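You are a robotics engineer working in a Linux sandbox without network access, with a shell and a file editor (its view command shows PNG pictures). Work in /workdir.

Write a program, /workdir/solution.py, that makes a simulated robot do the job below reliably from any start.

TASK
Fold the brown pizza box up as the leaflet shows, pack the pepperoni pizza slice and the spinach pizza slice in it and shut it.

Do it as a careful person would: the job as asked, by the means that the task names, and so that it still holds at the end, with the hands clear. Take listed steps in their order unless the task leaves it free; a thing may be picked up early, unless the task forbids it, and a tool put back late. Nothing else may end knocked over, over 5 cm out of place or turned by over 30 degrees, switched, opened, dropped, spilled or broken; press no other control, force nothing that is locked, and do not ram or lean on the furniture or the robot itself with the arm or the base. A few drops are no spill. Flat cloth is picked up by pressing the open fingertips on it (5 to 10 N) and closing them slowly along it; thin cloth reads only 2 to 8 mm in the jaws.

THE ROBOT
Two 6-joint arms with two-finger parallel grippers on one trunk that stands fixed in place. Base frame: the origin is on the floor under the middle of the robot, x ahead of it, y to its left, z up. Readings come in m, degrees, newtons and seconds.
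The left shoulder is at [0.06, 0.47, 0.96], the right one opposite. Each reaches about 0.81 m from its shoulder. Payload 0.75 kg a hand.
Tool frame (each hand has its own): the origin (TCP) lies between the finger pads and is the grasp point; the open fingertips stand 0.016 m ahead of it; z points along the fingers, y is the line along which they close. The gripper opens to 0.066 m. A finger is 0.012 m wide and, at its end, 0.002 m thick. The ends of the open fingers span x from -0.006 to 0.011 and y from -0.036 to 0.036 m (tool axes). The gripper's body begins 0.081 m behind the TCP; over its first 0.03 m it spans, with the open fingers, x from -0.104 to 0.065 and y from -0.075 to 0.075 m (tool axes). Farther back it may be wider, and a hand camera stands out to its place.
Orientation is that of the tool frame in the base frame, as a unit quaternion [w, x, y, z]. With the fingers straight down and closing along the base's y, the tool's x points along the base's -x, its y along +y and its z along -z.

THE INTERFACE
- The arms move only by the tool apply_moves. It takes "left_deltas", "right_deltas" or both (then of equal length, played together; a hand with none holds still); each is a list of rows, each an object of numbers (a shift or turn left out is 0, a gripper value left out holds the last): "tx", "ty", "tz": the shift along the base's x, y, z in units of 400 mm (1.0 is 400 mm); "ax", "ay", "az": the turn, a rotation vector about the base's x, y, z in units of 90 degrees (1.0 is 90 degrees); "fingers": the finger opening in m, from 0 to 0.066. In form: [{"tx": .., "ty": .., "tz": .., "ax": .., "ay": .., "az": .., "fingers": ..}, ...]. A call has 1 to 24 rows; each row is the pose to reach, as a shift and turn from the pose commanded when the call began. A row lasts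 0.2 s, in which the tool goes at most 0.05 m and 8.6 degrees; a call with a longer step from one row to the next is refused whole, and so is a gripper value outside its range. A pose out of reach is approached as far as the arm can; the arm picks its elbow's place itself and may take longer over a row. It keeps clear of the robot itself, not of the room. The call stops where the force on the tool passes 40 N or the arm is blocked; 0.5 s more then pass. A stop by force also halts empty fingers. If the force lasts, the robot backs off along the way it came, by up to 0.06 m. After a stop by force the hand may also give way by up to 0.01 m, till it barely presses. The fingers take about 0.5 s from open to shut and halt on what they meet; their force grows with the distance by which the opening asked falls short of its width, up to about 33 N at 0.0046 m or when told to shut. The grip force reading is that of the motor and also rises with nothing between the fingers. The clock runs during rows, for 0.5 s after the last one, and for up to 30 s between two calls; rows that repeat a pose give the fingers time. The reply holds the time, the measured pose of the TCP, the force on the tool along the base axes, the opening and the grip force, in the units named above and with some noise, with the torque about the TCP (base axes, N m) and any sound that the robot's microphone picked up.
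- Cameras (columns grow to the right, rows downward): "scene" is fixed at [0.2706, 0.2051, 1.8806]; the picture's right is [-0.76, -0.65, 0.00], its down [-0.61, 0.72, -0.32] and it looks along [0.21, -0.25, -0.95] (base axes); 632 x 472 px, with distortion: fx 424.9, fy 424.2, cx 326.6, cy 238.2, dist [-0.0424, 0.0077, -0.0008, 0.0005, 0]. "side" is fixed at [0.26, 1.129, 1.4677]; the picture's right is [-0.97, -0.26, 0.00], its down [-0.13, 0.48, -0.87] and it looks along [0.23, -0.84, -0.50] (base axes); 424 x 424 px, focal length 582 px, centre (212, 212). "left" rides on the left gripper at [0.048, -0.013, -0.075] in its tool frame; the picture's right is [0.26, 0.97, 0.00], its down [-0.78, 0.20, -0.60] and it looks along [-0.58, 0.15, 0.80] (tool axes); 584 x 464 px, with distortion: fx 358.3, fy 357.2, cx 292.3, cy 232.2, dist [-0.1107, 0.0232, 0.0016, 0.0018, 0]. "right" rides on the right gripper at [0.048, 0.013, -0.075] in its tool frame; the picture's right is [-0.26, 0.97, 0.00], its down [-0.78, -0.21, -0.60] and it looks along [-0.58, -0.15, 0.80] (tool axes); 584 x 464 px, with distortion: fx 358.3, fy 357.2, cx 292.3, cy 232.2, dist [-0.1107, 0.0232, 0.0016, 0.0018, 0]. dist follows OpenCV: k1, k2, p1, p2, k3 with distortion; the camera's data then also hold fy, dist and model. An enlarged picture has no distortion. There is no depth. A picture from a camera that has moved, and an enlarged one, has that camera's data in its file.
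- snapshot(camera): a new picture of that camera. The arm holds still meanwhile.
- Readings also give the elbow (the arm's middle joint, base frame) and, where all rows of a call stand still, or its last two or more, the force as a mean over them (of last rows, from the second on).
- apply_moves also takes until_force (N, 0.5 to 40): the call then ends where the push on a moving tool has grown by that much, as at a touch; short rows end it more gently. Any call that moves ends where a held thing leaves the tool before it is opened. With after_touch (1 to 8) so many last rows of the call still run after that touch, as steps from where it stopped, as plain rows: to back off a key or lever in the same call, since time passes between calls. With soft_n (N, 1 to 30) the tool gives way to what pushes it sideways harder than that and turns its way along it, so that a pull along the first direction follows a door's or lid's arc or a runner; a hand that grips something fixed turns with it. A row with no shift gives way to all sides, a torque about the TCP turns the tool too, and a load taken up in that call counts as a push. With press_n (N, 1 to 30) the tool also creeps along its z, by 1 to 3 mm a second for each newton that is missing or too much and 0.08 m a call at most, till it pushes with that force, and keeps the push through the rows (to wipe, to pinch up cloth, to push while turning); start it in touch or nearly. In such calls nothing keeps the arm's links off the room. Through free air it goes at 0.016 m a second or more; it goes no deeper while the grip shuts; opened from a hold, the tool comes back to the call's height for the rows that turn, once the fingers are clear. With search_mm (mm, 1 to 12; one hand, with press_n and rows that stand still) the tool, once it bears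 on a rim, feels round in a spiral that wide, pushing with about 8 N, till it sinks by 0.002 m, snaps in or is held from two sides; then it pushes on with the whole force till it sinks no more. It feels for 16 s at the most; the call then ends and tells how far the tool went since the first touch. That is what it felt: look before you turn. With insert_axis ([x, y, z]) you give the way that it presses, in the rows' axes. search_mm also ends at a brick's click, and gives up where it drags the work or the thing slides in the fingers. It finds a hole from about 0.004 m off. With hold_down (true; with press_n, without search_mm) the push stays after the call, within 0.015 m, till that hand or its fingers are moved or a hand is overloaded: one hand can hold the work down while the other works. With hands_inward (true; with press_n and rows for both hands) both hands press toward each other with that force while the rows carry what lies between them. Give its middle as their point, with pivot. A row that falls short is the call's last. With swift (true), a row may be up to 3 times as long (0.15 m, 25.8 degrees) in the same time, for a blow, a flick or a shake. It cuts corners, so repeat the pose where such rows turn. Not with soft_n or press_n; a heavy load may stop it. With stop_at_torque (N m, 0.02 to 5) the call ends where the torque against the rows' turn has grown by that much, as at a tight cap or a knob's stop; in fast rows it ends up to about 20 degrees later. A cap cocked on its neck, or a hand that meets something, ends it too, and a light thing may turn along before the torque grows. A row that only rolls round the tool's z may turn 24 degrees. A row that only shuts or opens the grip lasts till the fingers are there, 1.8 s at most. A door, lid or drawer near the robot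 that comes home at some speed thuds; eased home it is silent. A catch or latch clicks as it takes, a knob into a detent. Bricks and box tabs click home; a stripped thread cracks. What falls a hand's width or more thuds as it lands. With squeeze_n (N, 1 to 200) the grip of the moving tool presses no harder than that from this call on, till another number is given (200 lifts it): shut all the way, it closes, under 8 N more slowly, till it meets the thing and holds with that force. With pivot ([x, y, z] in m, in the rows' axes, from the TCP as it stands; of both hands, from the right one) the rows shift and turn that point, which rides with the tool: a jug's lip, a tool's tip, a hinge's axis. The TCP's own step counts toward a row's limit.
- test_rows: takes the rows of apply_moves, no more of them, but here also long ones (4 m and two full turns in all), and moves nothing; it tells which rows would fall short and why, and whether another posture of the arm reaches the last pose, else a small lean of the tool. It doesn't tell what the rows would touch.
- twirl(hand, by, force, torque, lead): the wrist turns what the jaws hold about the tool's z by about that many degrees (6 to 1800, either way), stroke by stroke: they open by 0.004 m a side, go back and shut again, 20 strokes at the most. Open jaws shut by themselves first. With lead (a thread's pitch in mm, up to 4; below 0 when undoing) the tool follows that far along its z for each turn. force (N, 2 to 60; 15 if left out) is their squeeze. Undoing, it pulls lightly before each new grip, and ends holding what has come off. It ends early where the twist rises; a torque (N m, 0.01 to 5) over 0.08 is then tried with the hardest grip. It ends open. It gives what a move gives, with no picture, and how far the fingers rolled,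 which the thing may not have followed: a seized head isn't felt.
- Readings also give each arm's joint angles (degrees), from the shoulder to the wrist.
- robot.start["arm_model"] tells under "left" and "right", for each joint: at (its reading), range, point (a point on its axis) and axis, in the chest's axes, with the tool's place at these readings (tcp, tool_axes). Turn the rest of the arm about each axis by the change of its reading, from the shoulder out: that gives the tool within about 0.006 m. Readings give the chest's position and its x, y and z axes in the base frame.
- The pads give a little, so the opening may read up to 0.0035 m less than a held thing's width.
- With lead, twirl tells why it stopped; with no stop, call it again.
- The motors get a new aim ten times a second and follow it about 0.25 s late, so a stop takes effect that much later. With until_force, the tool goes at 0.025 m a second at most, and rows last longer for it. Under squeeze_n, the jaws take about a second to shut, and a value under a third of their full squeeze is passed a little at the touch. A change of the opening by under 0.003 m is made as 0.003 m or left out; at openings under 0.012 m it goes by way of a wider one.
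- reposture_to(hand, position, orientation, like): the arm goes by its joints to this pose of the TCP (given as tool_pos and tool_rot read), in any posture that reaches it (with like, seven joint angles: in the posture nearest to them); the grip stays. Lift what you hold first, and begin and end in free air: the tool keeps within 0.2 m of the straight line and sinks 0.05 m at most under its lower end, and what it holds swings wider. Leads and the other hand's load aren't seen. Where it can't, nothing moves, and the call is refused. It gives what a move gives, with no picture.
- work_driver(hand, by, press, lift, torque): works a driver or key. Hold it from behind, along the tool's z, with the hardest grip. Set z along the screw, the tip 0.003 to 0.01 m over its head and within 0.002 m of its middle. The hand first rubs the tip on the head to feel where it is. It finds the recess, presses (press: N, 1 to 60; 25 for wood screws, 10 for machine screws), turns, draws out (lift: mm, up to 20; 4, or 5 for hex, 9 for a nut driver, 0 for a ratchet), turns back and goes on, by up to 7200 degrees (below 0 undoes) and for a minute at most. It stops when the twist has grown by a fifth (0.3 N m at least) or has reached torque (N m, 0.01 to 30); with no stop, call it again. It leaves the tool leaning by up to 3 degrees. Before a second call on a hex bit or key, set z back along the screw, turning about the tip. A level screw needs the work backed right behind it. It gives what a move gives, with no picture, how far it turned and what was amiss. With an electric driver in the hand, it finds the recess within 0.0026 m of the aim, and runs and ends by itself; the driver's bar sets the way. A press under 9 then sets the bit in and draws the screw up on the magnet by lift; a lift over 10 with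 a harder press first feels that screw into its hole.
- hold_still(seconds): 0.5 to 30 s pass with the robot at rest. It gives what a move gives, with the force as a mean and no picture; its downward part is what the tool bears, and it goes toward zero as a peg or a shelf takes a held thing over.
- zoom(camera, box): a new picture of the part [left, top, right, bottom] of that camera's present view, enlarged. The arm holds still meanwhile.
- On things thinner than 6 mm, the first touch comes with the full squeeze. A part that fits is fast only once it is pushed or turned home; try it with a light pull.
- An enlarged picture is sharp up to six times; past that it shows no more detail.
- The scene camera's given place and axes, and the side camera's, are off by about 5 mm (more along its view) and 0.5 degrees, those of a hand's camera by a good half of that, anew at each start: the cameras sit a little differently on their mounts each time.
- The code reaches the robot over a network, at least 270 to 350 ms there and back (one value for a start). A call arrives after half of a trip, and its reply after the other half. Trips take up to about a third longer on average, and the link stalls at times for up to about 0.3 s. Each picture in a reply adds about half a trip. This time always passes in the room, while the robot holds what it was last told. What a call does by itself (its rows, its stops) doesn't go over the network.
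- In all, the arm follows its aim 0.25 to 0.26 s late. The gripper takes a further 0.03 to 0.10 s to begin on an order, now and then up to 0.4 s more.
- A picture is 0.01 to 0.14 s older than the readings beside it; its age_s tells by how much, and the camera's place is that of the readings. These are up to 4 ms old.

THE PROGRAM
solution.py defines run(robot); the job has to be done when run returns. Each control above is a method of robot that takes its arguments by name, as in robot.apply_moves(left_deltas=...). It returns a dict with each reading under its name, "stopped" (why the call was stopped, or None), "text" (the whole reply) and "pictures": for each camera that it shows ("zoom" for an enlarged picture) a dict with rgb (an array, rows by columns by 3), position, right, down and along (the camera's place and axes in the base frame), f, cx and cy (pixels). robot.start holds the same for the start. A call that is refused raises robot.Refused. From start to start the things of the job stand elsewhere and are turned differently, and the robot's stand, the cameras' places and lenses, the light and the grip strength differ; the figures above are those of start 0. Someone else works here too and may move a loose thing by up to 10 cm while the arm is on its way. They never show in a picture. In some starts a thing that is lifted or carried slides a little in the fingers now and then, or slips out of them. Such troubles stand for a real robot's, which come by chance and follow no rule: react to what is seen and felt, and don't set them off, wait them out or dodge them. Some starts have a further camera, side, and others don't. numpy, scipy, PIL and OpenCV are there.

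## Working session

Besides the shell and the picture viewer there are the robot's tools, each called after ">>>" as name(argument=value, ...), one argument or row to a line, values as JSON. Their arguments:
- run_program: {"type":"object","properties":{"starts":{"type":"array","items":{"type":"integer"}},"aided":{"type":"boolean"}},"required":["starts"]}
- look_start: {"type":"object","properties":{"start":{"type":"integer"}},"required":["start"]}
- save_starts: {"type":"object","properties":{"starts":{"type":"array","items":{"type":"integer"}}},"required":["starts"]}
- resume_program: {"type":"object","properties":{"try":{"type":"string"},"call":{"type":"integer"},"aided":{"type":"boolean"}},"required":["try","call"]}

Start 0 reads:
t: 0.0
left_tool_pos: [0.2673, 0.1104, 1.075]
left_tool_rot: [-0.004, 0.002, 1.0, 0.007]
left_wrist_force: [0.2, 0.2, 0.8]
left_wrist_torque: [-0.06, -0.02, 0.0]
left_gripper_width: 0.0659
left_grip_force: 0.0
left_joint angles: [60.1, 11.9, 0.0, 71.8, 0.0, 97.3, 59.8]
left_elbow: [0.12, 0.366, 1.2409]
right_tool_pos: [0.3376, -0.7033, 1.03]
right_tool_rot: [-0.01, 0.001, 1.0, 0.01]
right_wrist_force: [0.7, -0.3, -0.4]
right_wrist_torque: [0.0, -0.02, 0.0]
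right_gripper_width: 0.0659
right_grip_force: 0.1
right_joint angles: [-40.0, 1.9, 0.0, 93.4, 0.0, 86.3, -39.9]
right_elbow: [0.1131, -0.515, 1.2579]
chest position: [0.0001, -0.0, 0.9598]
chest axes: [[1.0, -0.0002, 0.0], [0.0002, 1.0, 0.0], [0.0, 0.0, 1.0]]
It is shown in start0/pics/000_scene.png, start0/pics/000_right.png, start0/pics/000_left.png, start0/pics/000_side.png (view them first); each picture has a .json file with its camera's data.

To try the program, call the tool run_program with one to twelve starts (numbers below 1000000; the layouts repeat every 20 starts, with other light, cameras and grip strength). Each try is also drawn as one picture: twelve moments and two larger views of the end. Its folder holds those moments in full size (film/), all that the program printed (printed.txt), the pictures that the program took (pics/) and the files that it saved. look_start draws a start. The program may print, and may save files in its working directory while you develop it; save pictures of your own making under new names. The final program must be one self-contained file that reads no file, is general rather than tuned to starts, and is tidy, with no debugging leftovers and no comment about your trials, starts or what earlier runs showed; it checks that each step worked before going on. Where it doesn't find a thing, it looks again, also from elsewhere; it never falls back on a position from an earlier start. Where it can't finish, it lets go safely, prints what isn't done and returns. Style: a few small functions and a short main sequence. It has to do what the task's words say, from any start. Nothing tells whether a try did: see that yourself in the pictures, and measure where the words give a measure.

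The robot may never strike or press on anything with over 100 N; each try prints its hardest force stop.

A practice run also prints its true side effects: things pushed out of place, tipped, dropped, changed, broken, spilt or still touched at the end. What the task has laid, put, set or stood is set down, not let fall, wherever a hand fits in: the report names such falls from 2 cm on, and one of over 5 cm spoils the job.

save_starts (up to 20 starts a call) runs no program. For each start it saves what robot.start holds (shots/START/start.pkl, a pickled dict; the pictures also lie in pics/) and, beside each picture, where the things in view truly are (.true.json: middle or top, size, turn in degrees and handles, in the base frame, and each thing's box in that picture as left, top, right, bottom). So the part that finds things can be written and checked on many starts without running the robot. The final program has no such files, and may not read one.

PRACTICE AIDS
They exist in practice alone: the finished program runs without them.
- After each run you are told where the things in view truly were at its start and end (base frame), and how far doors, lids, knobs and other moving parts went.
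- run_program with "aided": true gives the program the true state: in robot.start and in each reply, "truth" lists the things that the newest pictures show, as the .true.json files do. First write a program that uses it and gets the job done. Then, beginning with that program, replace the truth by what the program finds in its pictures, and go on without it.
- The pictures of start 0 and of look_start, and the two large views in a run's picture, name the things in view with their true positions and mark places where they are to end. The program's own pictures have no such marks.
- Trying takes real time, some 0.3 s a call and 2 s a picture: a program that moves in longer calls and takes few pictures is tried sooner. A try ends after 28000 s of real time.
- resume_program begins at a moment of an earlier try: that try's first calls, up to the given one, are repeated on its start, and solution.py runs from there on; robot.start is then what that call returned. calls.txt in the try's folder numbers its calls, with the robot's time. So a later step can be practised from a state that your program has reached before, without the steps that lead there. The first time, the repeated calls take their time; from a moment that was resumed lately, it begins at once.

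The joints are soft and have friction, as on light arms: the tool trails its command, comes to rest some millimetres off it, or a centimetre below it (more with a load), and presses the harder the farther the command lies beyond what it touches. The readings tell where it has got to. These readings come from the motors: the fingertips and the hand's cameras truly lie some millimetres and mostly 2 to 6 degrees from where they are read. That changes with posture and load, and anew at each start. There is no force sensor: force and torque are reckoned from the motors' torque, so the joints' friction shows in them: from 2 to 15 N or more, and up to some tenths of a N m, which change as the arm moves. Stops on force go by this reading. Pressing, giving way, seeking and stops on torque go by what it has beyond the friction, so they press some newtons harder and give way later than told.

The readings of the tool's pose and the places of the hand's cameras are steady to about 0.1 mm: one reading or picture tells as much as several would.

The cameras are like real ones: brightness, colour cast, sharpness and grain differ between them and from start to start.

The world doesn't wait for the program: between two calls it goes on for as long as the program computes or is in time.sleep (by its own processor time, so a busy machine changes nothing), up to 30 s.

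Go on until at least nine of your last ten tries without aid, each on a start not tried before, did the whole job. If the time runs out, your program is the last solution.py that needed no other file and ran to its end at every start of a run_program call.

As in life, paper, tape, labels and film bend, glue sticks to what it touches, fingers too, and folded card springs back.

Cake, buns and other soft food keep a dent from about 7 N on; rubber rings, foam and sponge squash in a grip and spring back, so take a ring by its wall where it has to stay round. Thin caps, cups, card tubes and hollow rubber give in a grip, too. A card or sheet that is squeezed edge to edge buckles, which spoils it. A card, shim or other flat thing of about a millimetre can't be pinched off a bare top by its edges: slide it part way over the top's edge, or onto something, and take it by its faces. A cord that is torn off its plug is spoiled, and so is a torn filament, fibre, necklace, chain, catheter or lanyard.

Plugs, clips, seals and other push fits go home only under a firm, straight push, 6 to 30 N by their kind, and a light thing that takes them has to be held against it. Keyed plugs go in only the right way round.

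```bash
cd /workdir; ls -laR . | head -50; cat start0/pics/*.json | head -150
```

```text
.:
total 16
drwxr-xr-x  4 agent agent 4096 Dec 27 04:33 .
drwxr-xr-x 22 root  root  4096 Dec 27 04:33 ..
drwxr-xr-x  2 agent agent 4096 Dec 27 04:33 pics
drwxr-xr-x  3 agent agent 4096 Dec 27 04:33 start0

./pics:
total 8
drwxr-xr-x 2 agent agent 4096 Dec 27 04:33 .
drwxr-xr-x 4 agent agent 4096 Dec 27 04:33 ..

./start0:
total 12
drwxr-xr-x 3 agent agent 4096 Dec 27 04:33 .
drwxr-xr-x 4 agent agent 4096 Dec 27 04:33 ..
drwxr-xr-x 2 agent agent 4096 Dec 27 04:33 pics

./start0/pics:
total 1444
drwxr-xr-x 2 agent agent   4096 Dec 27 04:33 .
drwxr-xr-x 3 agent agent   4096 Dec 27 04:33 ..
-rw-r--r-- 1 agent agent    276 Jan  1  1970 000_left.json
-rw-r--r-- 1 agent agent 330853 Jan  1  1970 000_left.png
-rw-r--r-- 1 agent agent    277 Jan  1  1970 000_right.json
-rw-r--r-- 1 agent agent 291328 Jan  1  1970 000_right.png
-rw-r--r-- 1 agent agent    277 Jan  1  1970 000_scene.json
-rw-r--r-- 1 agent agent 526578 Jan  1  1970 000_scene.png
-rw-r--r-- 1 agent agent    195 Jan  1  1970 000_side.json
-rw-r--r-- 1 agent agent 297424 Jan  1  1970 000_side.png
{"position": [0.2194, 0.0969, 1.1501], "right": [-0.2521, 0.9676, 0.0156], "down": [0.7811, 0.1939, 0.5934], "along": [0.5712, 0.1618, -0.8047], "f": 358.3, "cx": 292.3, "cy": 232.2, "fy": 357.2, "dist": [-0.1107, 0.0232, 0.0016, 0.0018, 0], "model": "radial", "age_s": 0.114}{"position": [0.291, -0.6914, 1.1053], "right": [0.2578, 0.9662, 0.0123], "down": [0.7884, -0.2176, 0.5754], "along": [0.5586, -0.1387, -0.8178], "f": 358.3, "cx": 292.3, "cy": 232.2, "fy": 357.2, "dist": [-0.1107, 0.0232, 0.0016, 0.0018, 0], "model": "radial", "age_s": 0.092}{"position": [0.2706, 0.2051, 1.8806], "right": [-0.762, -0.6476, 0.0], "down": [-0.6128, 0.7211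, -0.3233], "along": [0.2094, -0.2464, -0.9463], "f": 424.9, "cx": 326.6, "cy": 238.2, "fy": 424.2, "dist": [-0.0424, 0.0077, -0.0008, 0.0005, 0], "model": "radial", "age_s": 0.088}{"position": [0.26, 1.129, 1.4677], "right": [-0.9658, -0.2592, 0.0], "down": [-0.1283, 0.4782, -0.8688], "along": [0.2252, -0.8391, -0.4952], "f": 582.5, "cx": 212.0, "cy": 212.0, "age_s": 0.09}
```

View /workdir/start0/pics/000_scene.png

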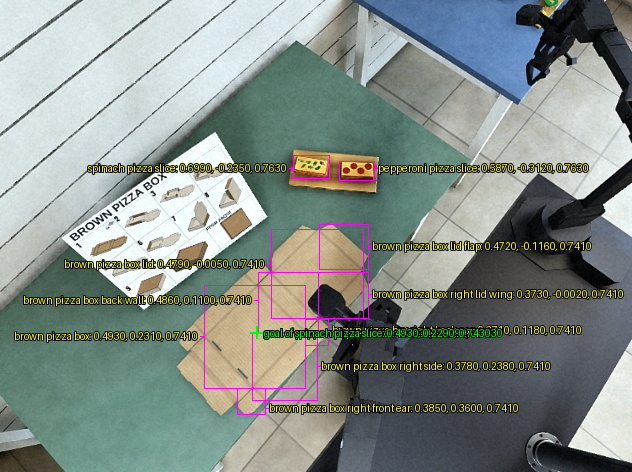

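View /workdir/start0/pics/000_right.png

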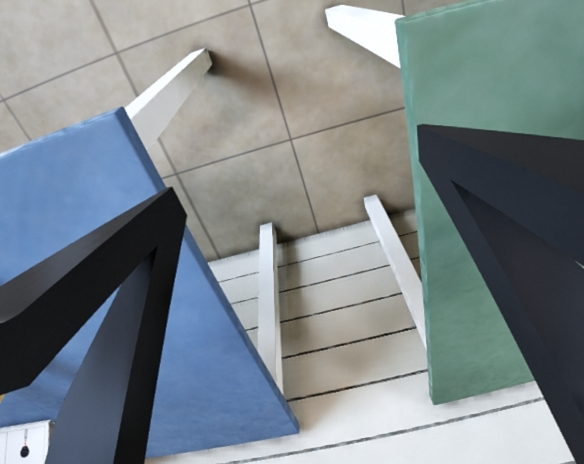

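View /workdir/start0/pics/000_left.png

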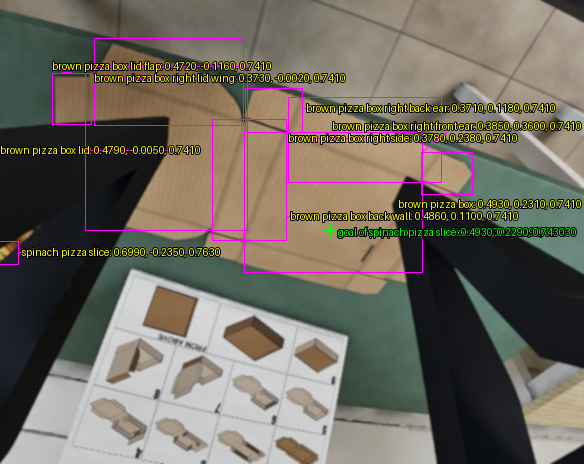

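View /workdir/start0/pics/000_side.png

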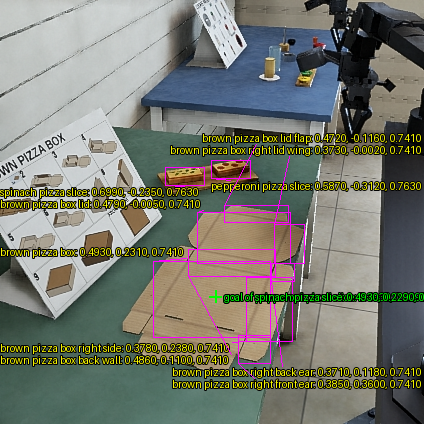

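>>> save_starts(
  starts=[0,1,2,3,4,5,6,7,8,9,10,11,12,13,14,15,16,17,18,19],
)

```text
shots/0: start.pkl, pics/000_scene.true.json, pics/000_right.true.json, pics/000_left.true.json, pics/000_side.true.json
shots/1: start.pkl, pics/000_scene.true.json, pics/000_right.true.json, pics/000_left.true.json, pics/000_side.true.json
shots/2: start.pkl, pics/000_scene.true.json, pics/000_right.true.json, pics/000_left.true.json, pics/000_side.true.json
shots/3: start.pkl, pics/000_scene.true.json, pics/000_right.true.json, pics/000_left.true.json, pics/000_side.true.json
shots/4: start.pkl, pics/000_scene.true.json, pics/000_right.true.json, pics/000_left.true.json, pics/000_side.true.json
shots/5: start.pkl, pics/000_scene.true.json, pics/000_right.true.json, pics/000_left.true.json, pics/000_side.true.json
shots/6: start.pkl, pics/000_scene.true.json, pics/000_right.true.json, pics/000_left.true.json, pics/000_side.true.json
shots/7: start.pkl, pics/000_scene.true.json, pics/000_right.true.json, pics/000_left.true.json, pics/000_side.true.json
shots/8: start.pkl, pics/000_scene.true.json, pics/000_right.true.json, pics/000_left.true.json, pics/000_side.true.json
shots/9: start.pkl, pics/000_scene.true.json, pics/000_right.true.json, pics/000_left.true.json, pics/000_side.true.json
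shots/10: start.pkl, pics/000_scene.true.json, pics/000_right.true.json, pics/000_left.true.json, pics/000_side.true.json
shots/11: start.pkl, pics/000_scene.true.json, pics/000_right.true.json, pics/000_left.true.json, pics/000_side.true.json
shots/12: start.pkl, pics/000_scene.true.json, pics/000_right.true.json, pics/000_left.true.json, pics/000_side.true.json
shots/13: start.pkl, pics/000_scene.true.json, pics/000_right.true.json, pics/000_left.true.json, pics/000_side.true.json
shots/14: start.pkl, pics/000_scene.true.json, pics/000_right.true.json, pics/000_left.true.json, pics/000_side.true.json
shots/15: start.pkl, pics/000_scene.true.json, pics/000_right.true.json, pics/000_left.true.json, pics/000_side.true.json
shots/16: start.pkl, pics/000_scene.true.json, pics/000_right.true.json, pics/000_left.true.json, pics/000_side.true.json
shots/17: start.pkl, pics/000_scene.true.json, pics/000_right.true.json, pics/000_left.true.json, pics/000_side.true.json
shots/18: start.pkl, pics/000_scene.true.json, pics/000_right.true.json, pics/000_left.true.json, pics/000_side.true.json
shots/19: start.pkl, pics/000_scene.true.json, pics/000_right.true.json, pics/000_left.true.json, pics/000_side.true.json
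```

```bash
cd /workdir; nproc; free -g; python3 -V; pip list 2>/dev/null | head -80; ls shots shots/0 shots/0/pics; cat shots/0/pics/*scene.true.json
```

```text
2
               total        used        free      shared  buff/cache   available
Mem:               3           0           3           0           0           3
Swap:              0           0           0
Python 3.13.15
shots:
0
1
10
11
12
13
14
15
16
17
18
19
2
3
4
5
6
7
8
9

shots/0:
pics
start.pkl

shots/0/pics:
000_left.json
000_left.png
000_left.true.json
000_right.json
000_right.png
000_right.true.json
000_scene.json
000_scene.png
000_scene.true.json
000_side.json
000_side.png
000_side.true.json
{"time_s": 0.0, "things": [{"name": "brown pizza box", "centre": [0.493, 0.231, 0.741], "size": [0.183, 0.193, 0.003], "yaw": 177.0, "tilt": 0, "foot_top_z": [0.74, 0.743], "box": [204, 285, 305, 388]}, {"name": "pepperoni pizza slice", "centre": [0.587, -0.312, 0.763], "size": [0.052, 0.1, 0.022], "yaw": -53.0, "tilt": 0, "foot_top_z": [0.752, 0.773], "box": [339, 161, 374, 180]}, {"name": "brown pizza box inside", "top": [0.493, 0.229, 0.743], "size": [0.156, 0.156], "yaw": 177.0}, {"name": "spinach pizza slice", "centre": [0.699, -0.235, 0.763], "size": [0.052, 0.1, 0.022], "yaw": -60.0, "tilt": 0, "foot_top_z": [0.752, 0.773], "box": [293, 155, 329, 178]}, {"name": "brown pizza box right back ear", "centre": [0.371, 0.118, 0.741], "handles": [[0.374, 0.097, 0.741]], "moves": "turns", "axis": [-1.0, 0.06, 0.0], "pivot": [0.371, 0.145, 0.741], "now": 0.0, "shut_open": [90.0, 0.0], "box": [305, 319, 328, 345]}, {"name": "brown pizza box right lid wing", "centre": [0.373, -0.002, 0.741], "handles": [[0.359, -0.012, 0.741]], "moves": "turns", "axis": [0.06, 1.0, 0.0], "pivot": [0.392, 0.0, 0.741], "now": 0.0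, "shut_open": [90.0, 0.0], "box": [318, 272, 368, 318]}, {"name": "brown pizza box right side", "centre": [0.378, 0.238, 0.741], "moves": "turns", "axis": [0.06, 1.0, 0.0], "pivot": [0.402, 0.236, 0.741], "now": 0.0, "shut_open": [90.0, 0.0], "box": [252, 333, 317, 400]}, {"name": "brown pizza box back wall", "centre": [0.486, 0.11, 0.741], "moves": "turns", "axis": [-1.0, 0.06, 0.0], "pivot": [0.487, 0.134, 0.741], "now": -0.0, "shut_open": [90.0, 0.0], "box": [258, 272, 318, 332]}, {"name": "brown pizza box lid", "centre": [0.479, -0.005, 0.741], "moves": "turns", "axis": [-1.0, 0.06, 0.0], "pivot": [0.484, 0.086, 0.741], "now": 0.0, "shut_open": [90.0, 0.0], "box": [271, 229, 363, 318]}, {"name": "brown pizza box right front ear", "centre": [0.385, 0.36, 0.741], "handles": [[0.391, 0.382, 0.741]], "moves": "turns", "axis": [1.0, -0.06, 0.0], "pivot": [0.383, 0.331, 0.741], "now": -0.0, "shut_open": [90.0, 0.0], "box": [237, 388, 265, 414]}, {"name": "brown pizza box lid flap", "centre": [0.472, -0.116, 0.741], "handles": [[0.472, -0.128, 0.741]], "moves": "turns", "axis": [-1.0, 0.06, 0.0], "pivot": [0.473, -0.096, 0.741], "now": 0.0, "shut_open": [90.0, 0.0], "box": [319, 224, 368, 269]}]}
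```

```bash
cd /workdir; cat > /tmp/a.py <<'E'
import json,glob,pickle
import numpy as np
from PIL import Image
for s in range(20):
    th={}
    for f in glob.glob(f'shots/{s}/pics/*.true.json'):
        for t in json.load(open(f))['things']:
            th[t['name']]=t
    st=pickle.load(open(f'shots/{s}/start.pkl','rb'))
    print('==',s, st['left_tool_pos'],st['right_tool_pos'],st['chest position'],list(st['pictures']), st['pictures']['scene']['position'],st['pictures']['scene']['rgb'].shape, st['pictures']['scene']['f'])
    for n,t in th.items():
        if 'size' in t: print('  ',n,t.get('centre',t.get('top')),t['size'],t['yaw'])
    print('   ',[n.replace('brown pizza box ','') for n,t in th.items() if 'size' not in t])
print(st.keys()); print(st['text']); print(st['arm_model'])
ims=[Image.open(f'shots/{s}/pics/000_scene.png').resize((474,354)) for s in range(20)]
W=Image.new('RGB',(474*4,354*5))
for i,m in enumerate(ims): W.paste(m,(474*(i%4),354*(i//4)))
W.save('pics/all.png')
E
python3 /tmp/a.py
```

```text
== 0 [0.2673, 0.1104, 1.075] [0.3376, -0.7033, 1.03] [0.0001, -0.0, 0.9598] ['scene', 'right', 'left', 'side'] [0.2706 0.2051 1.8806] (472, 632, 3) 424.9
   brown pizza box [0.493, 0.231, 0.741] [0.183, 0.193, 0.003] 177.0
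   pepperoni pizza slice [0.587, -0.312, 0.763] [0.052, 0.1, 0.022] -53.0
   brown pizza box inside [0.493, 0.229, 0.743] [0.156, 0.156] 177.0
   spinach pizza slice [0.699, -0.235, 0.763] [0.052, 0.1, 0.022] -60.0
    ['right back ear', 'right lid wing', 'right side', 'back wall', 'lid', 'right front ear', 'lid flap']
== 1 [0.3769, 0.2427, 1.0672] [0.3239, -0.1383, 0.9891] [-0.0001, -0.0, 0.9599] ['scene', 'right', 'left', 'side'] [ 0.3346 -0.1938  1.757 ] (472, 632, 3) 399.0
   brown pizza box [0.552, 0.247, 0.741] [0.183, 0.193, 0.003] 168.0
   pepperoni pizza slice [0.433, -0.236, 0.763] [0.052, 0.1, 0.022] -91.0
   brown pizza box inside [0.552, 0.246, 0.743] [0.156, 0.156] 168.0
   spinach pizza slice [0.568, -0.247, 0.763] [0.052, 0.1, 0.022] -98.0
   serving board [0.501, -0.242, 0.746] [0.12, 0.26, 0.012] -94.0
    ['lid flap', 'right lid wing', 'right side', 'right back ear', 'lid', 'right front ear', 'back wall', 'left lid wing', 'front wall', 'wall top', 'inner wall']
== 2 [0.38, 0.1714, 0.9699] [0.3697, -0.1929, 1.0076] [-0.0001, 0.0001, 0.96] ['scene', 'right', 'left', 'side'] [0.2909 0.2611 1.7462] (472, 632, 3) 427.9
   brown pizza box [0.478, 0.195, 0.741] [0.183, 0.193, 0.003] -177.0
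   pepperoni pizza slice [0.517, -0.273, 0.763] [0.052, 0.1, 0.022] -104.0
   brown pizza box inside [0.478, 0.193, 0.743] [0.156, 0.156] -177.0
   spinach pizza slice [0.647, -0.313, 0.763] [0.052, 0.1, 0.022] -111.0
    ['right side', 'right back ear', 'back wall', 'right front ear', 'front wall', 'lid flap', 'wall top', 'right lid wing', 'left side', 'inner wall', 'left back ear', 'lid']
== 3 [0.3816, 0.2644, 1.0417] [0.3493, -0.6874, 1.0067] [0.0, 0.0001, 0.9601] ['scene', 'right', 'left', 'side'] [ 0.0809 -0.2924  2.2394] (472, 632, 3) 615.4
   brown pizza box [0.549, 0.26, 0.741] [0.183, 0.193, 0.003] 167.0
   pepperoni pizza slice [0.574, -0.25, 0.763] [0.052, 0.1, 0.022] -71.0
   brown pizza box inside [0.548, 0.259, 0.743] [0.156, 0.156] 167.0
   spinach pizza slice [0.705, -0.212, 0.763] [0.052, 0.1, 0.022] -78.0
    ['right side', 'right back ear', 'right front ear', 'back wall', 'right lid wing', 'front wall', 'wall top', 'lid', 'inner wall', 'left side', 'left back ear', 'left front ear']
== 4 [0.2677, 0.1096, 1.0724] [0.4215, -0.761, 1.0101] [0.0002, -0.0, 0.9598] ['scene', 'right', 'left', 'side'] [ 0.2228 -0.0869  1.9668] (472, 632, 3) 604.6
   brown pizza box [0.495, 0.246, 0.741] [0.183, 0.193, 0.003] 156.0
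   pepperoni pizza slice [0.515, -0.286, 0.763] [0.052, 0.1, 0.022] -72.0
   brown pizza box inside [0.495, 0.244, 0.743] [0.156, 0.156] 156.0
   spinach pizza slice [0.646, -0.25, 0.763] [0.052, 0.1, 0.022] -79.0
    ['right lid wing', 'right back ear', 'lid', 'back wall', 'lid flap', 'right side', 'left lid wing', 'left back ear']
== 5 [0.3615, 0.2098, 1.0467] [0.343, -0.6969, 1.0289] [0.0001, 0.0, 0.9599] ['scene', 'right', 'left', 'side'] [ 0.1173 -0.2991  1.8921] (472, 632, 3) 615.4
   brown pizza box [0.49, 0.255, 0.741] [0.183, 0.193, 0.003] 158.0
   pepperoni pizza slice [0.535, -0.265, 0.763] [0.052, 0.1, 0.022] -101.0
   brown pizza box inside [0.49, 0.253, 0.743] [0.156, 0.156] 158.0
   spinach pizza slice [0.667, -0.298, 0.763] [0.052, 0.1, 0.022] -108.0
    ['right back ear', 'right side', 'back wall', 'right lid wing', 'lid', 'right front ear', 'left back ear', 'front wall', 'left side', 'left lid wing', 'wall top', 'lid flap']
== 6 [0.3574, 0.216, 0.9945] [0.4192, -0.7666, 0.9778] [-0.0001, -0.0001, 0.9601] ['scene', 'right', 'left', 'side'] [ 0.1281 -0.1201  2.2984] (472, 632, 3) 596.8
   brown pizza box [0.486, 0.247, 0.741] [0.183, 0.193, 0.003] 172.0
   pepperoni pizza slice [0.487, -0.31, 0.763] [0.052, 0.1, 0.022] -68.0
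   brown pizza box inside [0.486, 0.245, 0.743] [0.156, 0.156] 172.0
   spinach pizza slice [0.616, -0.266, 0.763] [0.052, 0.1, 0.022] -75.0
    ['right side', 'right back ear', 'back wall', 'right front ear', 'right lid wing', 'front wall', 'lid', 'wall top', 'left side', 'left back ear', 'inner wall', 'left front ear']
== 7 [0.3261, 0.1364, 1.0275] [0.3215, -0.7194, 0.9656] [-0.0001, 0.0002, 0.96] ['scene', 'right', 'left', 'side'] [0.2126 0.0776 1.9117] (472, 632, 3) 615.4
   brown pizza box [0.487, 0.234, 0.741] [0.183, 0.193, 0.003] 170.0
   pepperoni pizza slice [0.524, -0.237, 0.763] [0.052, 0.1, 0.022] -94.0
   brown pizza box inside [0.487, 0.233, 0.743] [0.156, 0.156] 170.0
   spinach pizza slice [0.658, -0.254, 0.763] [0.052, 0.1, 0.022] -101.0
    ['right back ear', 'right lid wing', 'right side', 'back wall', 'lid', 'right front ear', 'left back ear', 'lid flap', 'left lid wing', 'front wall', 'left side', 'wall top']
== 8 [0.3339, 0.1143, 1.0419] [0.3184, -0.7218, 0.9696] [-0.0, -0.0, 0.9599] ['scene', 'right', 'left', 'side'] [0.1778 0.0137 2.2871] (472, 632, 3) 615.4
   brown pizza box [0.479, 0.232, 0.741] [0.183, 0.193, 0.003] -175.0
   pepperoni pizza slice [0.567, -0.254, 0.763] [0.052, 0.1, 0.022] -89.0
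   brown pizza box inside [0.479, 0.231, 0.743] [0.156, 0.156] -175.0
   spinach pizza slice [0.703, -0.257, 0.763] [0.052, 0.1, 0.022] -96.0
    ['right back ear', 'right side', 'right lid wing', 'back wall', 'lid', 'right front ear', 'left back ear', 'lid flap', 'front wall', 'left lid wing', 'left side', 'wall top']
== 9 [0.3693, 0.1939, 1.0272] [0.3278, -0.7126, 0.9848] [0.0, 0.0, 0.96] ['scene', 'right', 'left', 'side'] [ 0.2243 -0.251   1.9193] (472, 632, 3) 542.0
   brown pizza box [0.478, 0.203, 0.741] [0.183, 0.193, 0.003] -174.0
   pepperoni pizza slice [0.599, -0.297, 0.763] [0.052, 0.1, 0.022] -76.0
   brown pizza box inside [0.478, 0.201, 0.743] [0.156, 0.156] -174.0
   spinach pizza slice [0.732, -0.271, 0.763] [0.052, 0.1, 0.022] -83.0
    ['right side', 'right front ear', 'right back ear', 'front wall', 'back wall', 'wall top', 'inner wall', 'left side', 'right lid wing', 'left front ear', 'left back ear', 'lid']
== 10 [0.3652, 0.2028, 1.0163] [0.3304, -0.1212, 1.0069] [-0.0, 0.0001, 0.96] ['scene', 'right', 'left', 'side'] [0.2389 0.2507 1.7435] (472, 632, 3) 526.5
   brown pizza box [0.495, 0.232, 0.741] [0.183, 0.193, 0.003] 158.0
   pepperoni pizza slice [0.478, -0.234, 0.763] [0.052, 0.1, 0.022] -116.0
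   brown pizza box inside [0.494, 0.23, 0.743] [0.156, 0.156] 158.0
   spinach pizza slice [0.597, -0.301, 0.763] [0.052, 0.1, 0.022] -123.0
   serving board [0.537, -0.267, 0.746] [0.12, 0.26, 0.012] -119.0
    ['lid flap', 'right back ear', 'right side', 'back wall', 'lid', 'right lid wing', 'left lid wing', 'right front ear', 'front wall', 'left back ear', 'left side']
== 11 [0.3697, 0.1936, 1.0225] [0.3327, -0.708, 1.0215] [-0.0001, 0.0001, 0.9602] ['scene', 'right', 'left', 'side'] [0.5122 0.027  1.9589] (472, 632, 3) 615.4
   brown pizza box [0.488, 0.227, 0.741] [0.183, 0.193, 0.003] 171.0
   pepperoni pizza slice [0.572, -0.321, 0.763] [0.052, 0.1, 0.022] -64.0
   brown pizza box inside [0.488, 0.225, 0.743] [0.156, 0.156] 171.0
   spinach pizza slice [0.697, -0.267, 0.763] [0.052, 0.1, 0.022] -71.0
    ['right side', 'right back ear', 'back wall', 'right front ear', 'right lid wing', 'front wall', 'lid', 'wall top', 'left side', 'left back ear', 'inner wall', 'left front ear']
== 12 [0.3268, 0.1343, 1.0022] [0.3155, -0.7266, 1.0199] [0.0001, -0.0002, 0.9601] ['scene', 'right', 'left', 'side'] [0.2638 0.0245 1.9425] (472, 632, 3) 590.1
   brown pizza box [0.466, 0.235, 0.741] [0.183, 0.193, 0.003] -179.0
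   pepperoni pizza slice [0.537, -0.281, 0.763] [0.052, 0.1, 0.022] -80.0
   brown pizza box inside [0.466, 0.233, 0.743] [0.156, 0.156] -179.0
   spinach pizza slice [0.672, -0.264, 0.763] [0.052, 0.1, 0.022] -87.0
    ['right back ear', 'right side', 'back wall', 'right lid wing', 'lid', 'right front ear', 'left back ear', 'front wall', 'left side', 'wall top', 'left lid wing', 'lid flap']
== 13 [0.3367, 0.1065, 1.0036] [0.3212, -0.7217, 1.0335] [-0.0001, 0.0001, 0.9601] ['scene', 'right', 'left', 'side'] [ 0.0667 -0.0771  2.2347] (472, 632, 3) 615.4
   brown pizza box [0.491, 0.182, 0.741] [0.183, 0.193, 0.003] 179.0
   pepperoni pizza slice [0.527, -0.287, 0.763] [0.052, 0.1, 0.022] -91.0
   brown pizza box inside [0.491, 0.18, 0.743] [0.156, 0.156] 179.0
   spinach pizza slice [0.663, -0.296, 0.763] [0.052, 0.1, 0.022] -98.0
    ['right back ear', 'right side', 'back wall', 'right lid wing', 'right front ear', 'lid', 'front wall', 'left back ear', 'wall top', 'left side', 'inner wall', 'left lid wing']
== 14 [0.3219, 0.1438, 1.0634] [0.3373, -0.1013, 1.0267] [-0.0, 0.0001, 0.96] ['scene', 'right', 'left', 'side'] [ 0.2746 -0.0508  1.7634] (472, 632, 3) 588.3
   brown pizza box [0.538, 0.237, 0.741] [0.183, 0.193, 0.003] 168.0
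   pepperoni pizza slice [0.478, -0.302, 0.763] [0.052, 0.1, 0.022] -74.0
   brown pizza box inside [0.537, 0.236, 0.743] [0.156, 0.156] 168.0
   spinach pizza slice [0.611, -0.272, 0.763] [0.052, 0.1, 0.022] -81.0
   serving board [0.544, -0.287, 0.746] [0.12, 0.26, 0.012] -77.0
    ['lid flap', 'right lid wing', 'right back ear', 'lid', 'right side', 'back wall', 'left lid wing', 'right front ear', 'left back ear']
== 15 [0.3144, 0.1615, 1.0707] [0.3337, -0.7081, 1.0446] [0.0, 0.0001, 0.9601] ['scene', 'right', 'left', 'side'] [ 0.2467 -0.0974  1.9479] (472, 632, 3) 569.5
   brown pizza box [0.477, 0.23, 0.741] [0.183, 0.193, 0.003] 169.0
   pepperoni pizza slice [0.5, -0.28, 0.763] [0.052, 0.1, 0.022] -104.0
   brown pizza box inside [0.476, 0.228, 0.743] [0.156, 0.156] 169.0
   spinach pizza slice [0.63, -0.319, 0.763] [0.052, 0.1, 0.022] -111.0
    ['right back ear', 'right side', 'right lid wing', 'back wall', 'lid', 'right front ear', 'left back ear', 'front wall', 'left side', 'wall top', 'lid flap', 'left lid wing']
== 16 [0.4422, 0.3072, 1.0113] [0.3492, -0.6871, 0.9955] [-0.0001, -0.0001, 0.9599] ['scene', 'right', 'left', 'side'] [ 0.3137 -0.33    1.9306] (472, 632, 3) 523.8
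   brown pizza box [0.515, 0.257, 0.741] [0.183, 0.193, 0.003] 152.0
   pepperoni pizza slice [0.454, -0.224, 0.763] [0.052, 0.1, 0.022] -106.0
   brown pizza box inside [0.514, 0.255, 0.743] [0.156, 0.156] 152.0
   spinach pizza slice [0.583, -0.268, 0.763] [0.052, 0.1, 0.022] -113.0
    ['right side', 'right front ear', 'right back ear', 'front wall', 'back wall', 'wall top', 'inner wall', 'left side', 'left front ear', 'left back ear', 'right lid wing', 'lid']
== 17 [0.3092, 0.1706, 1.0516] [0.3261, -0.7161, 1.0307] [-0.0001, 0.0001, 0.9601] ['scene', 'right', 'left', 'side'] [ 0.557  -0.3916  1.9739] (472, 632, 3) 602.6
   brown pizza box [0.48, 0.178, 0.741] [0.183, 0.193, 0.003] 169.0
   pepperoni pizza slice [0.544, -0.265, 0.763] [0.052, 0.1, 0.022] -81.0
   brown pizza box inside [0.48, 0.176, 0.743] [0.156, 0.156] 169.0
   spinach pizza slice [0.679, -0.251, 0.763] [0.052, 0.1, 0.022] -88.0
    ['right side', 'right back ear', 'right front ear', 'back wall', 'right lid wing', 'front wall', 'wall top', 'lid', 'inner wall', 'left side', 'left back ear', 'left front ear']
== 18 [0.3594, 0.2117, 0.9982] [0.4136, -0.7701, 0.97] [0.0, 0.0001, 0.96] ['scene', 'right', 'left', 'side'] [0.1508 0.1886 2.2638] (472, 632, 3) 615.4
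   brown pizza box [0.499, 0.248, 0.741] [0.183, 0.193, 0.003] 178.0
   pepperoni pizza slice [0.527, -0.322, 0.763] [0.052, 0.1, 0.022] -74.0
   brown pizza box inside [0.499, 0.247, 0.743] [0.156, 0.156] 178.0
   spinach pizza slice [0.659, -0.292, 0.763] [0.052, 0.1, 0.022] -81.0
    ['right side', 'right back ear', 'right front ear', 'back wall', 'right lid wing', 'front wall', 'wall top', 'lid', 'inner wall', 'left side', 'left back ear', 'left front ear']
== 19 [0.2707, 0.1023, 1.0635] [0.3084, -0.7334, 1.0154] [-0.0001, -0.0001, 0.96] ['scene', 'right', 'left', 'side'] [0.3019 0.1519 1.8608] (472, 632, 3) 543.6
   brown pizza box [0.475, 0.14, 0.741] [0.183, 0.193, 0.003] 178.0
   pepperoni pizza slice [0.524, -0.323, 0.763] [0.052, 0.1, 0.022] -61.0
   brown pizza box inside [0.475, 0.138, 0.743] [0.156, 0.156] 178.0
   spinach pizza slice [0.645, -0.263, 0.763] [0.052, 0.1, 0.022] -68.0
    ['right side', 'right back ear', 'right front ear', 'back wall', 'right lid wing', 'front wall', 'wall top', 'lid', 'inner wall']
dict_keys(['stopped', 'text', 't', 'left_tool_pos', 'left_tool_rot', 'left_wrist_force', 'left_wrist_torque', 'left_gripper_width', 'left_grip_force', 'left_joint angles', 'left_elbow', 'right_tool_pos', 'right_tool_rot', 'right_wrist_force', 'right_wrist_torque', 'right_gripper_width', 'right_grip_force', 'right_joint angles', 'right_elbow', 'chest position', 'chest axes', 'pictures', 'arm_model'])
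t: 0.0
left_tool_pos: [0.2707, 0.1023, 1.0635]
left_tool_rot: [-0.004, 0.002, 1.0, 0.006]
left_wrist_force: [0.3, 0.1, 0.5]
left_wrist_torque: [0.0, -0.03, 0.01]
left_gripper_width: 0.0661
left_grip_force: 0.0
left_joint angles: [60.2, 13.5, 0.0, 71.7, 0.0, 95.7, 60.0]
left_elbow: [0.1241, 0.359, 1.238]
right_tool_pos: [0.3084, -0.7334, 1.0154]
right_tool_rot: [-0.009, 0.002, 1.0, 0.01]
right_wrist_force: [-0.5, -0.4, 0.3]
right_wrist_torque: [0.06, 0.01, 0.0]
right_gripper_width: 0.0661
right_grip_force: 0.2
right_joint angles: [-46.7, 2.2, 0.0, 95.9, 0.0, 83.5, -46.5]
right_elbow: [0.1091, -0.5218, 1.258]
chest position: [-0.0001, -0.0001, 0.96]
chest axes: [[1.0, -0.0002, 0.0], [0.0002, 1.0, 0.0], [0.0, 0.0, 1.0]]
{'left': {'at': [60.21, 13.46, 0.0, 71.69, 0.02, 95.73, 59.98], 'range': [[-175.0, 175.0], [-104.0, 70.0], [0.0, 0.0], [2.0, 178.0], [-175.0, 175.0], [-105.0, 126.0], [-175.0, 175.0]], 'point': [[0.06, 0.47, -0.0481], [0.06, 0.47, 0.0], [0.06, 0.47, 0.0], [0.1235, 0.3591, 0.2779], [0.2225, 0.1862, 0.2948], [0.272, 0.0997, 0.3033], [0.2711, 0.1011, 0.1986]], 'axis': [[0.0, 0.0, -1.0], [0.8679, 0.4968, 0.0], [0.0, 0.0, 0.0], [0.8679, 0.4968, 0.0], [-0.495, 0.8647, -0.0847], [0.8679, 0.4968, -0.0004], [0.0079, -0.013, 0.9999]], 'slides': [False, False, False, False, False, False, False], 'tcp': [0.2705, 0.1023, 0.1036], 'tool_axes': [[-1.0, 0.0032, 0.0071], [0.0033, 0.9999, 0.0129], [-0.0071, 0.013, -0.9999]]}, 'right': {'at': [-46.66, 2.19, 0.0, 95.95, 0.0, 83.53, -46.52], 'range': [[-175.0, 175.0], [-104.0, 70.0], [0.0, 0.0], [2.0, 178.0], [-175.0, 175.0], [-105.0, 126.0], [-175.0, 175.0]], 'point': [[0.06, -0.47, -0.048], [0.06, -0.47, 0.0], [0.06, -0.47, 0.0], [0.1087, -0.5216, 0.2975], [0.2446, -0.6656, 0.2692], [0.3125, -0.7376, 0.255], [0.3104, -0.7354,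 0.1503]], 'axis': [[0.0, 0.0, 1.0], [0.7273, 0.6863, 0.0], [0.0, 0.0, 0.0], [0.7273, 0.6863, 0.0], [0.6794, -0.72, -0.1415], [0.7273, 0.6863, 0.0001], [-0.02, 0.0213, -0.9996]], 'slides': [False, False, False, False, False, False, False], 'tcp': [0.3086, -0.7334, 0.0554], 'tool_axes': [[-0.9998, 0.0031, 0.0192], [0.0035, 0.9998, 0.0212], [-0.0192, 0.0213, -0.9996]]}}
```

View /workdir/pics/all.png

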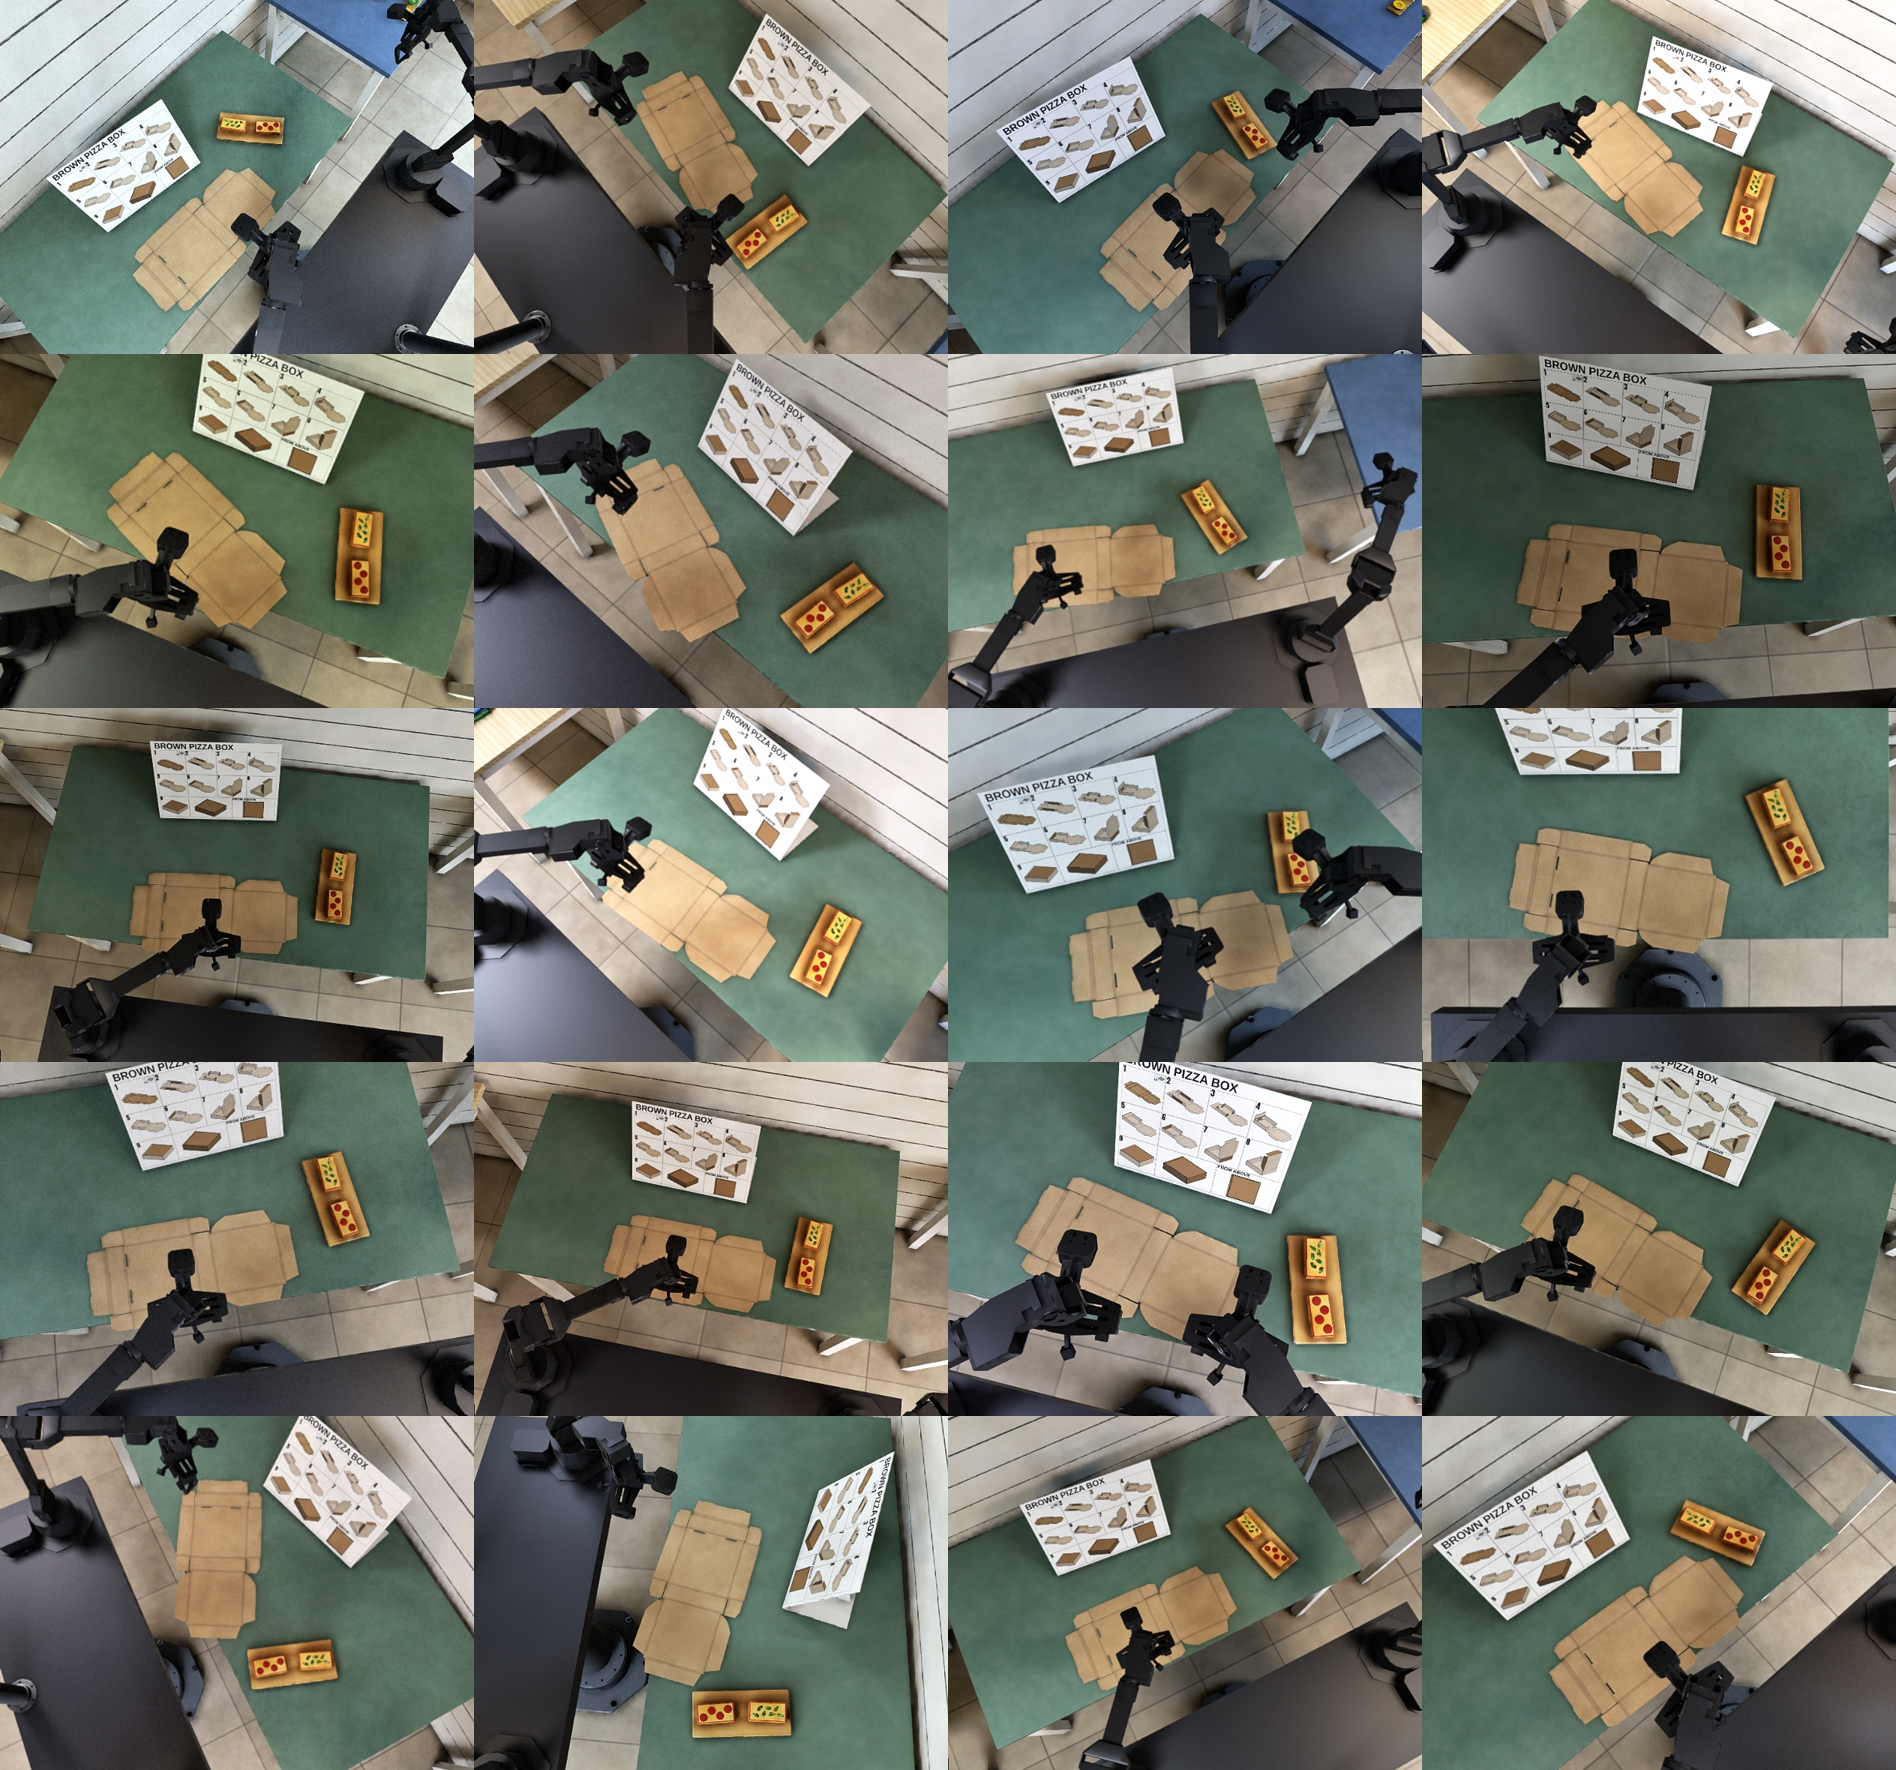

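```bash
cd /workdir; cat > solution.py <<'E'
import numpy as np, json
from PIL import Image
def run(robot):
    print(json.dumps(robot.start.get('truth'),indent=0)[:6000])
    r=robot.apply_moves(left_deltas=[dict(tx=-0.02*i,ty=0.1*i) for i in range(1,10)],right_deltas=[dict(ty=-0.1*i) for i in range(1,10)])
    print(r['text']); print(r['pictures'].keys())
    r=robot.snapshot(camera='scene')
    print(r['text'])
    print(json.dumps(r.get('truth')))
    for b in [(190,0,490,225),(200,0,350,112),(330,20,480,132),(200,70,350,182),(330,90,480,202),(80,140,460,425),(80,140,260,275),(70,200,250,335),(230,200,410,335)]:
        r=robot.zoom(camera='scene',box=list(b))
        print(r['text'],r['pictures']['zoom']['rgb'].shape)
E
```

```text
(no output)
```

>>> run_program(
  starts=[14],
  aided=true,
)

```text
start 14: the program ran to its end; ended at 8 s after 11 calls; force stops 0; side effects: none; picture: runs/002_start14/film.png
truly, at the start (base frame, m): brown pizza box middle [0.538, 0.237, 0.741], turned 168.0 degrees; pepperoni pizza slice middle [0.478, -0.302, 0.763], turned -74.0 degrees; brown pizza box inside top [0.537, 0.236, 0.743], turned 168.0 degrees; spinach pizza slice middle [0.611, -0.272, 0.763], turned -81.0 degrees; brown pizza box lid flap middle [0.465, -0.102, 0.741], turned to 0.0 degrees (shut 90.0, open 0.0); brown pizza box right lid wing middle [0.384, 0.025, 0.741], turned to 0.0 degrees (shut 90.0, open 0.0); brown pizza box right back ear middle [0.4, 0.144, 0.741], turned to 0.0 degrees (shut 90.0, open 0.0); brown pizza box lid middle [0.489, 0.006, 0.741], turned to 0.0 degrees (shut 90.0, open 0.0); brown pizza box right side middle [0.425, 0.261, 0.741], turned to 0.0 degrees (shut 90.0, open 0.0); brown pizza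 box back wall middle [0.513, 0.119, 0.741], turned to -0.0 degrees (shut 90.0, open 0.0); brown pizza box left lid wing middle [0.591, -0.019, 0.741], turned to 0.0 degrees (shut 90.0, open 0.0); serving board middle [0.544, -0.287, 0.746], turned -77.0 degrees; brown pizza box right front ear middle [0.45, 0.381, 0.741], turned to -0.0 degrees (shut 90.0, open 0.0); brown pizza box left back ear middle [0.626, 0.096, 0.741], turned to 0.0 degrees (shut 90.0, open 0.0)
truly, at the end (base frame, m): brown pizza box middle [0.538, 0.237, 0.741], turned 168.0 degrees; pepperoni pizza slice middle [0.478, -0.302, 0.763], turned -74.0 degrees; brown pizza box inside top [0.537, 0.236, 0.743], turned 168.0 degrees; spinach pizza slice middle [0.611, -0.272, 0.763], turned -81.0 degrees; serving board middle [0.544, -0.287, 0.746], turned -77.0 degrees; brown pizza box right front ear middle [0.45, 0.381, 0.741], turned to -0.0 degrees (shut 90.0, open 0.0); brown pizza box right side middle [0.425, 0.261, 0.741], turned to 0.0 degrees (shut 90.0, open 0.0)
truly, parts that move: brown pizza box lid flap turns from 90 (shut) to 0 (open) degrees: 0 at the start, 0 to 0 on the way, 0 at the end; brown pizza box right lid wing turns from 90 (shut) to 0 (open) degrees: 0 at the start, 0 to 0 on the way, 0 at the end; brown pizza box right back ear turns from 90 (shut) to 0 (open) degrees: 0 at the start, 0 to 0 on the way, 0 at the end; brown pizza box lid turns from 90 (shut) to 0 (open) degrees: 0 at the start, 0 to 0 on the way, 0 at the end; brown pizza box right side turns from 90 (shut) to 0 (open) degrees: 0 at the start, 0 to 0 on the way, 0 at the end; brown pizza box back wall turns from 90 (shut) to 0 (open) degrees: -0 at the start, -0 to -0 on the way, -0 at the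 end; brown pizza box left lid wing turns from 90 (shut) to 0 (open) degrees: 0 at the start, 0 to 0 on the way, 0 at the end; brown pizza box right front ear turns from 90 (shut) to 0 (open) degrees: -0 at the start, -0 to -0 on the way, -0 at the end
.5038, 1.0693]
left_tool_rot: [-0.003, 0.001, 1.0, -0.002]
left_wrist_force: [6.7, 1.6, 2.4]
left_wrist_torque: [0.14, -0.29, 0.04]
left_gripper_width: 0.0659
left_grip_force: 0.0
left_joint angles: [-10.0, -30.7, 0.0, 116.7, 0.1, 94.4, -10.2]
left_elbow: [-0.0399, 0.452, 1.2482]
right_tool_pos: [0.3392, -0.462, 1.0299]
right_tool_rot: [-0.006, -0.002, 1.0, 0.001]
right_wrist_force: [7.8, -0.2, 1.5]
right_wrist_torque: [-0.03, -0.23, -0.01]
right_gripper_width: 0.0659
right_grip_force: 0.1
right_joint angles: [1.6, -14.2, 0.0, 111.0, 0.1, 83.9, 1.3]
right_elbow: [0.044, -0.47, 1.2651]
left joints allow a turn about the tool's z of: [160.0, -180.0]
right joints allow a turn about the tool's z of: [170.0, -170.0]
chest position: [-0.0, 0.0001, 0.96]
chest axes: [[1.0, 0.0, 0.0], [0.0, 1.0, 0.0], [0.0, 0.0, 1.0]]
dict_keys([])
taken
[{"name": "brown pizza box", "centre": [0.538, 0.237, 0.741], "size": [0.183, 0.193, 0.003], "yaw": 168.0, "tilt": 0, "foot_top_z": [0.74, 0.743]}, {"name": "pepperoni pizza slice", "centre": [0.478, -0.302, 0.763], "size": [0.052, 0.1, 0.022], "yaw": -74.0, "tilt": 0, "foot_top_z": [0.752, 0.773]}, {"name": "brown pizza box inside", "top": [0.537, 0.236, 0.743], "size": [0.156, 0.156], "yaw": 168.0}, {"name": "spinach pizza slice", "centre": [0.611, -0.272, 0.763], "size": [0.052, 0.1, 0.022], "yaw": -81.0, "tilt": 0, "foot_top_z": [0.752, 0.773]}, {"name": "serving board", "centre": [0.544, -0.287, 0.746], "size": [0.12, 0.26, 0.012], "yaw": -77.0, "tilt": 0, "foot_top_z": [0.74, 0.752]}, {"name":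 "brown pizza box right front ear", "centre": [0.45, 0.381, 0.741], "handles": [[0.459, 0.402, 0.741]], "moves": "turns", "axis": [0.98, -0.21, 0.0], "pivot": [0.444, 0.353, 0.741], "now": -0.0, "shut_open": [90.0, 0.0]}, {"name": "brown pizza box right side", "centre": [0.425, 0.261, 0.741], "moves": "turns", "axis": [0.21, 0.98, 0.0], "pivot": [0.448, 0.256, 0.741], "now": 0.0, "shut_open": [90.0, 0.0]}]
2.08 times; it has an f, cx and cy of its own (472, 632, 3)
4.15 times; it has an f, cx and cy of its own (472, 632, 3)
4.16 times; it has an f, cx and cy of its own (472, 632, 3)
4.18 times; it has an f, cx and cy of its own (472, 632, 3)
4.18 times; it has an f, cx and cy of its own (472, 632, 3)
1.64 times; it has an f, cx and cy of its own (472, 632, 3)
3.46 times; it has an f, cx and cy of its own (472, 632, 3)
3.46 times; it has an f, cx and cy of its own (472, 632, 3)
3.48 times; it has an f, cx and cy of its own (472, 632, 3)
```

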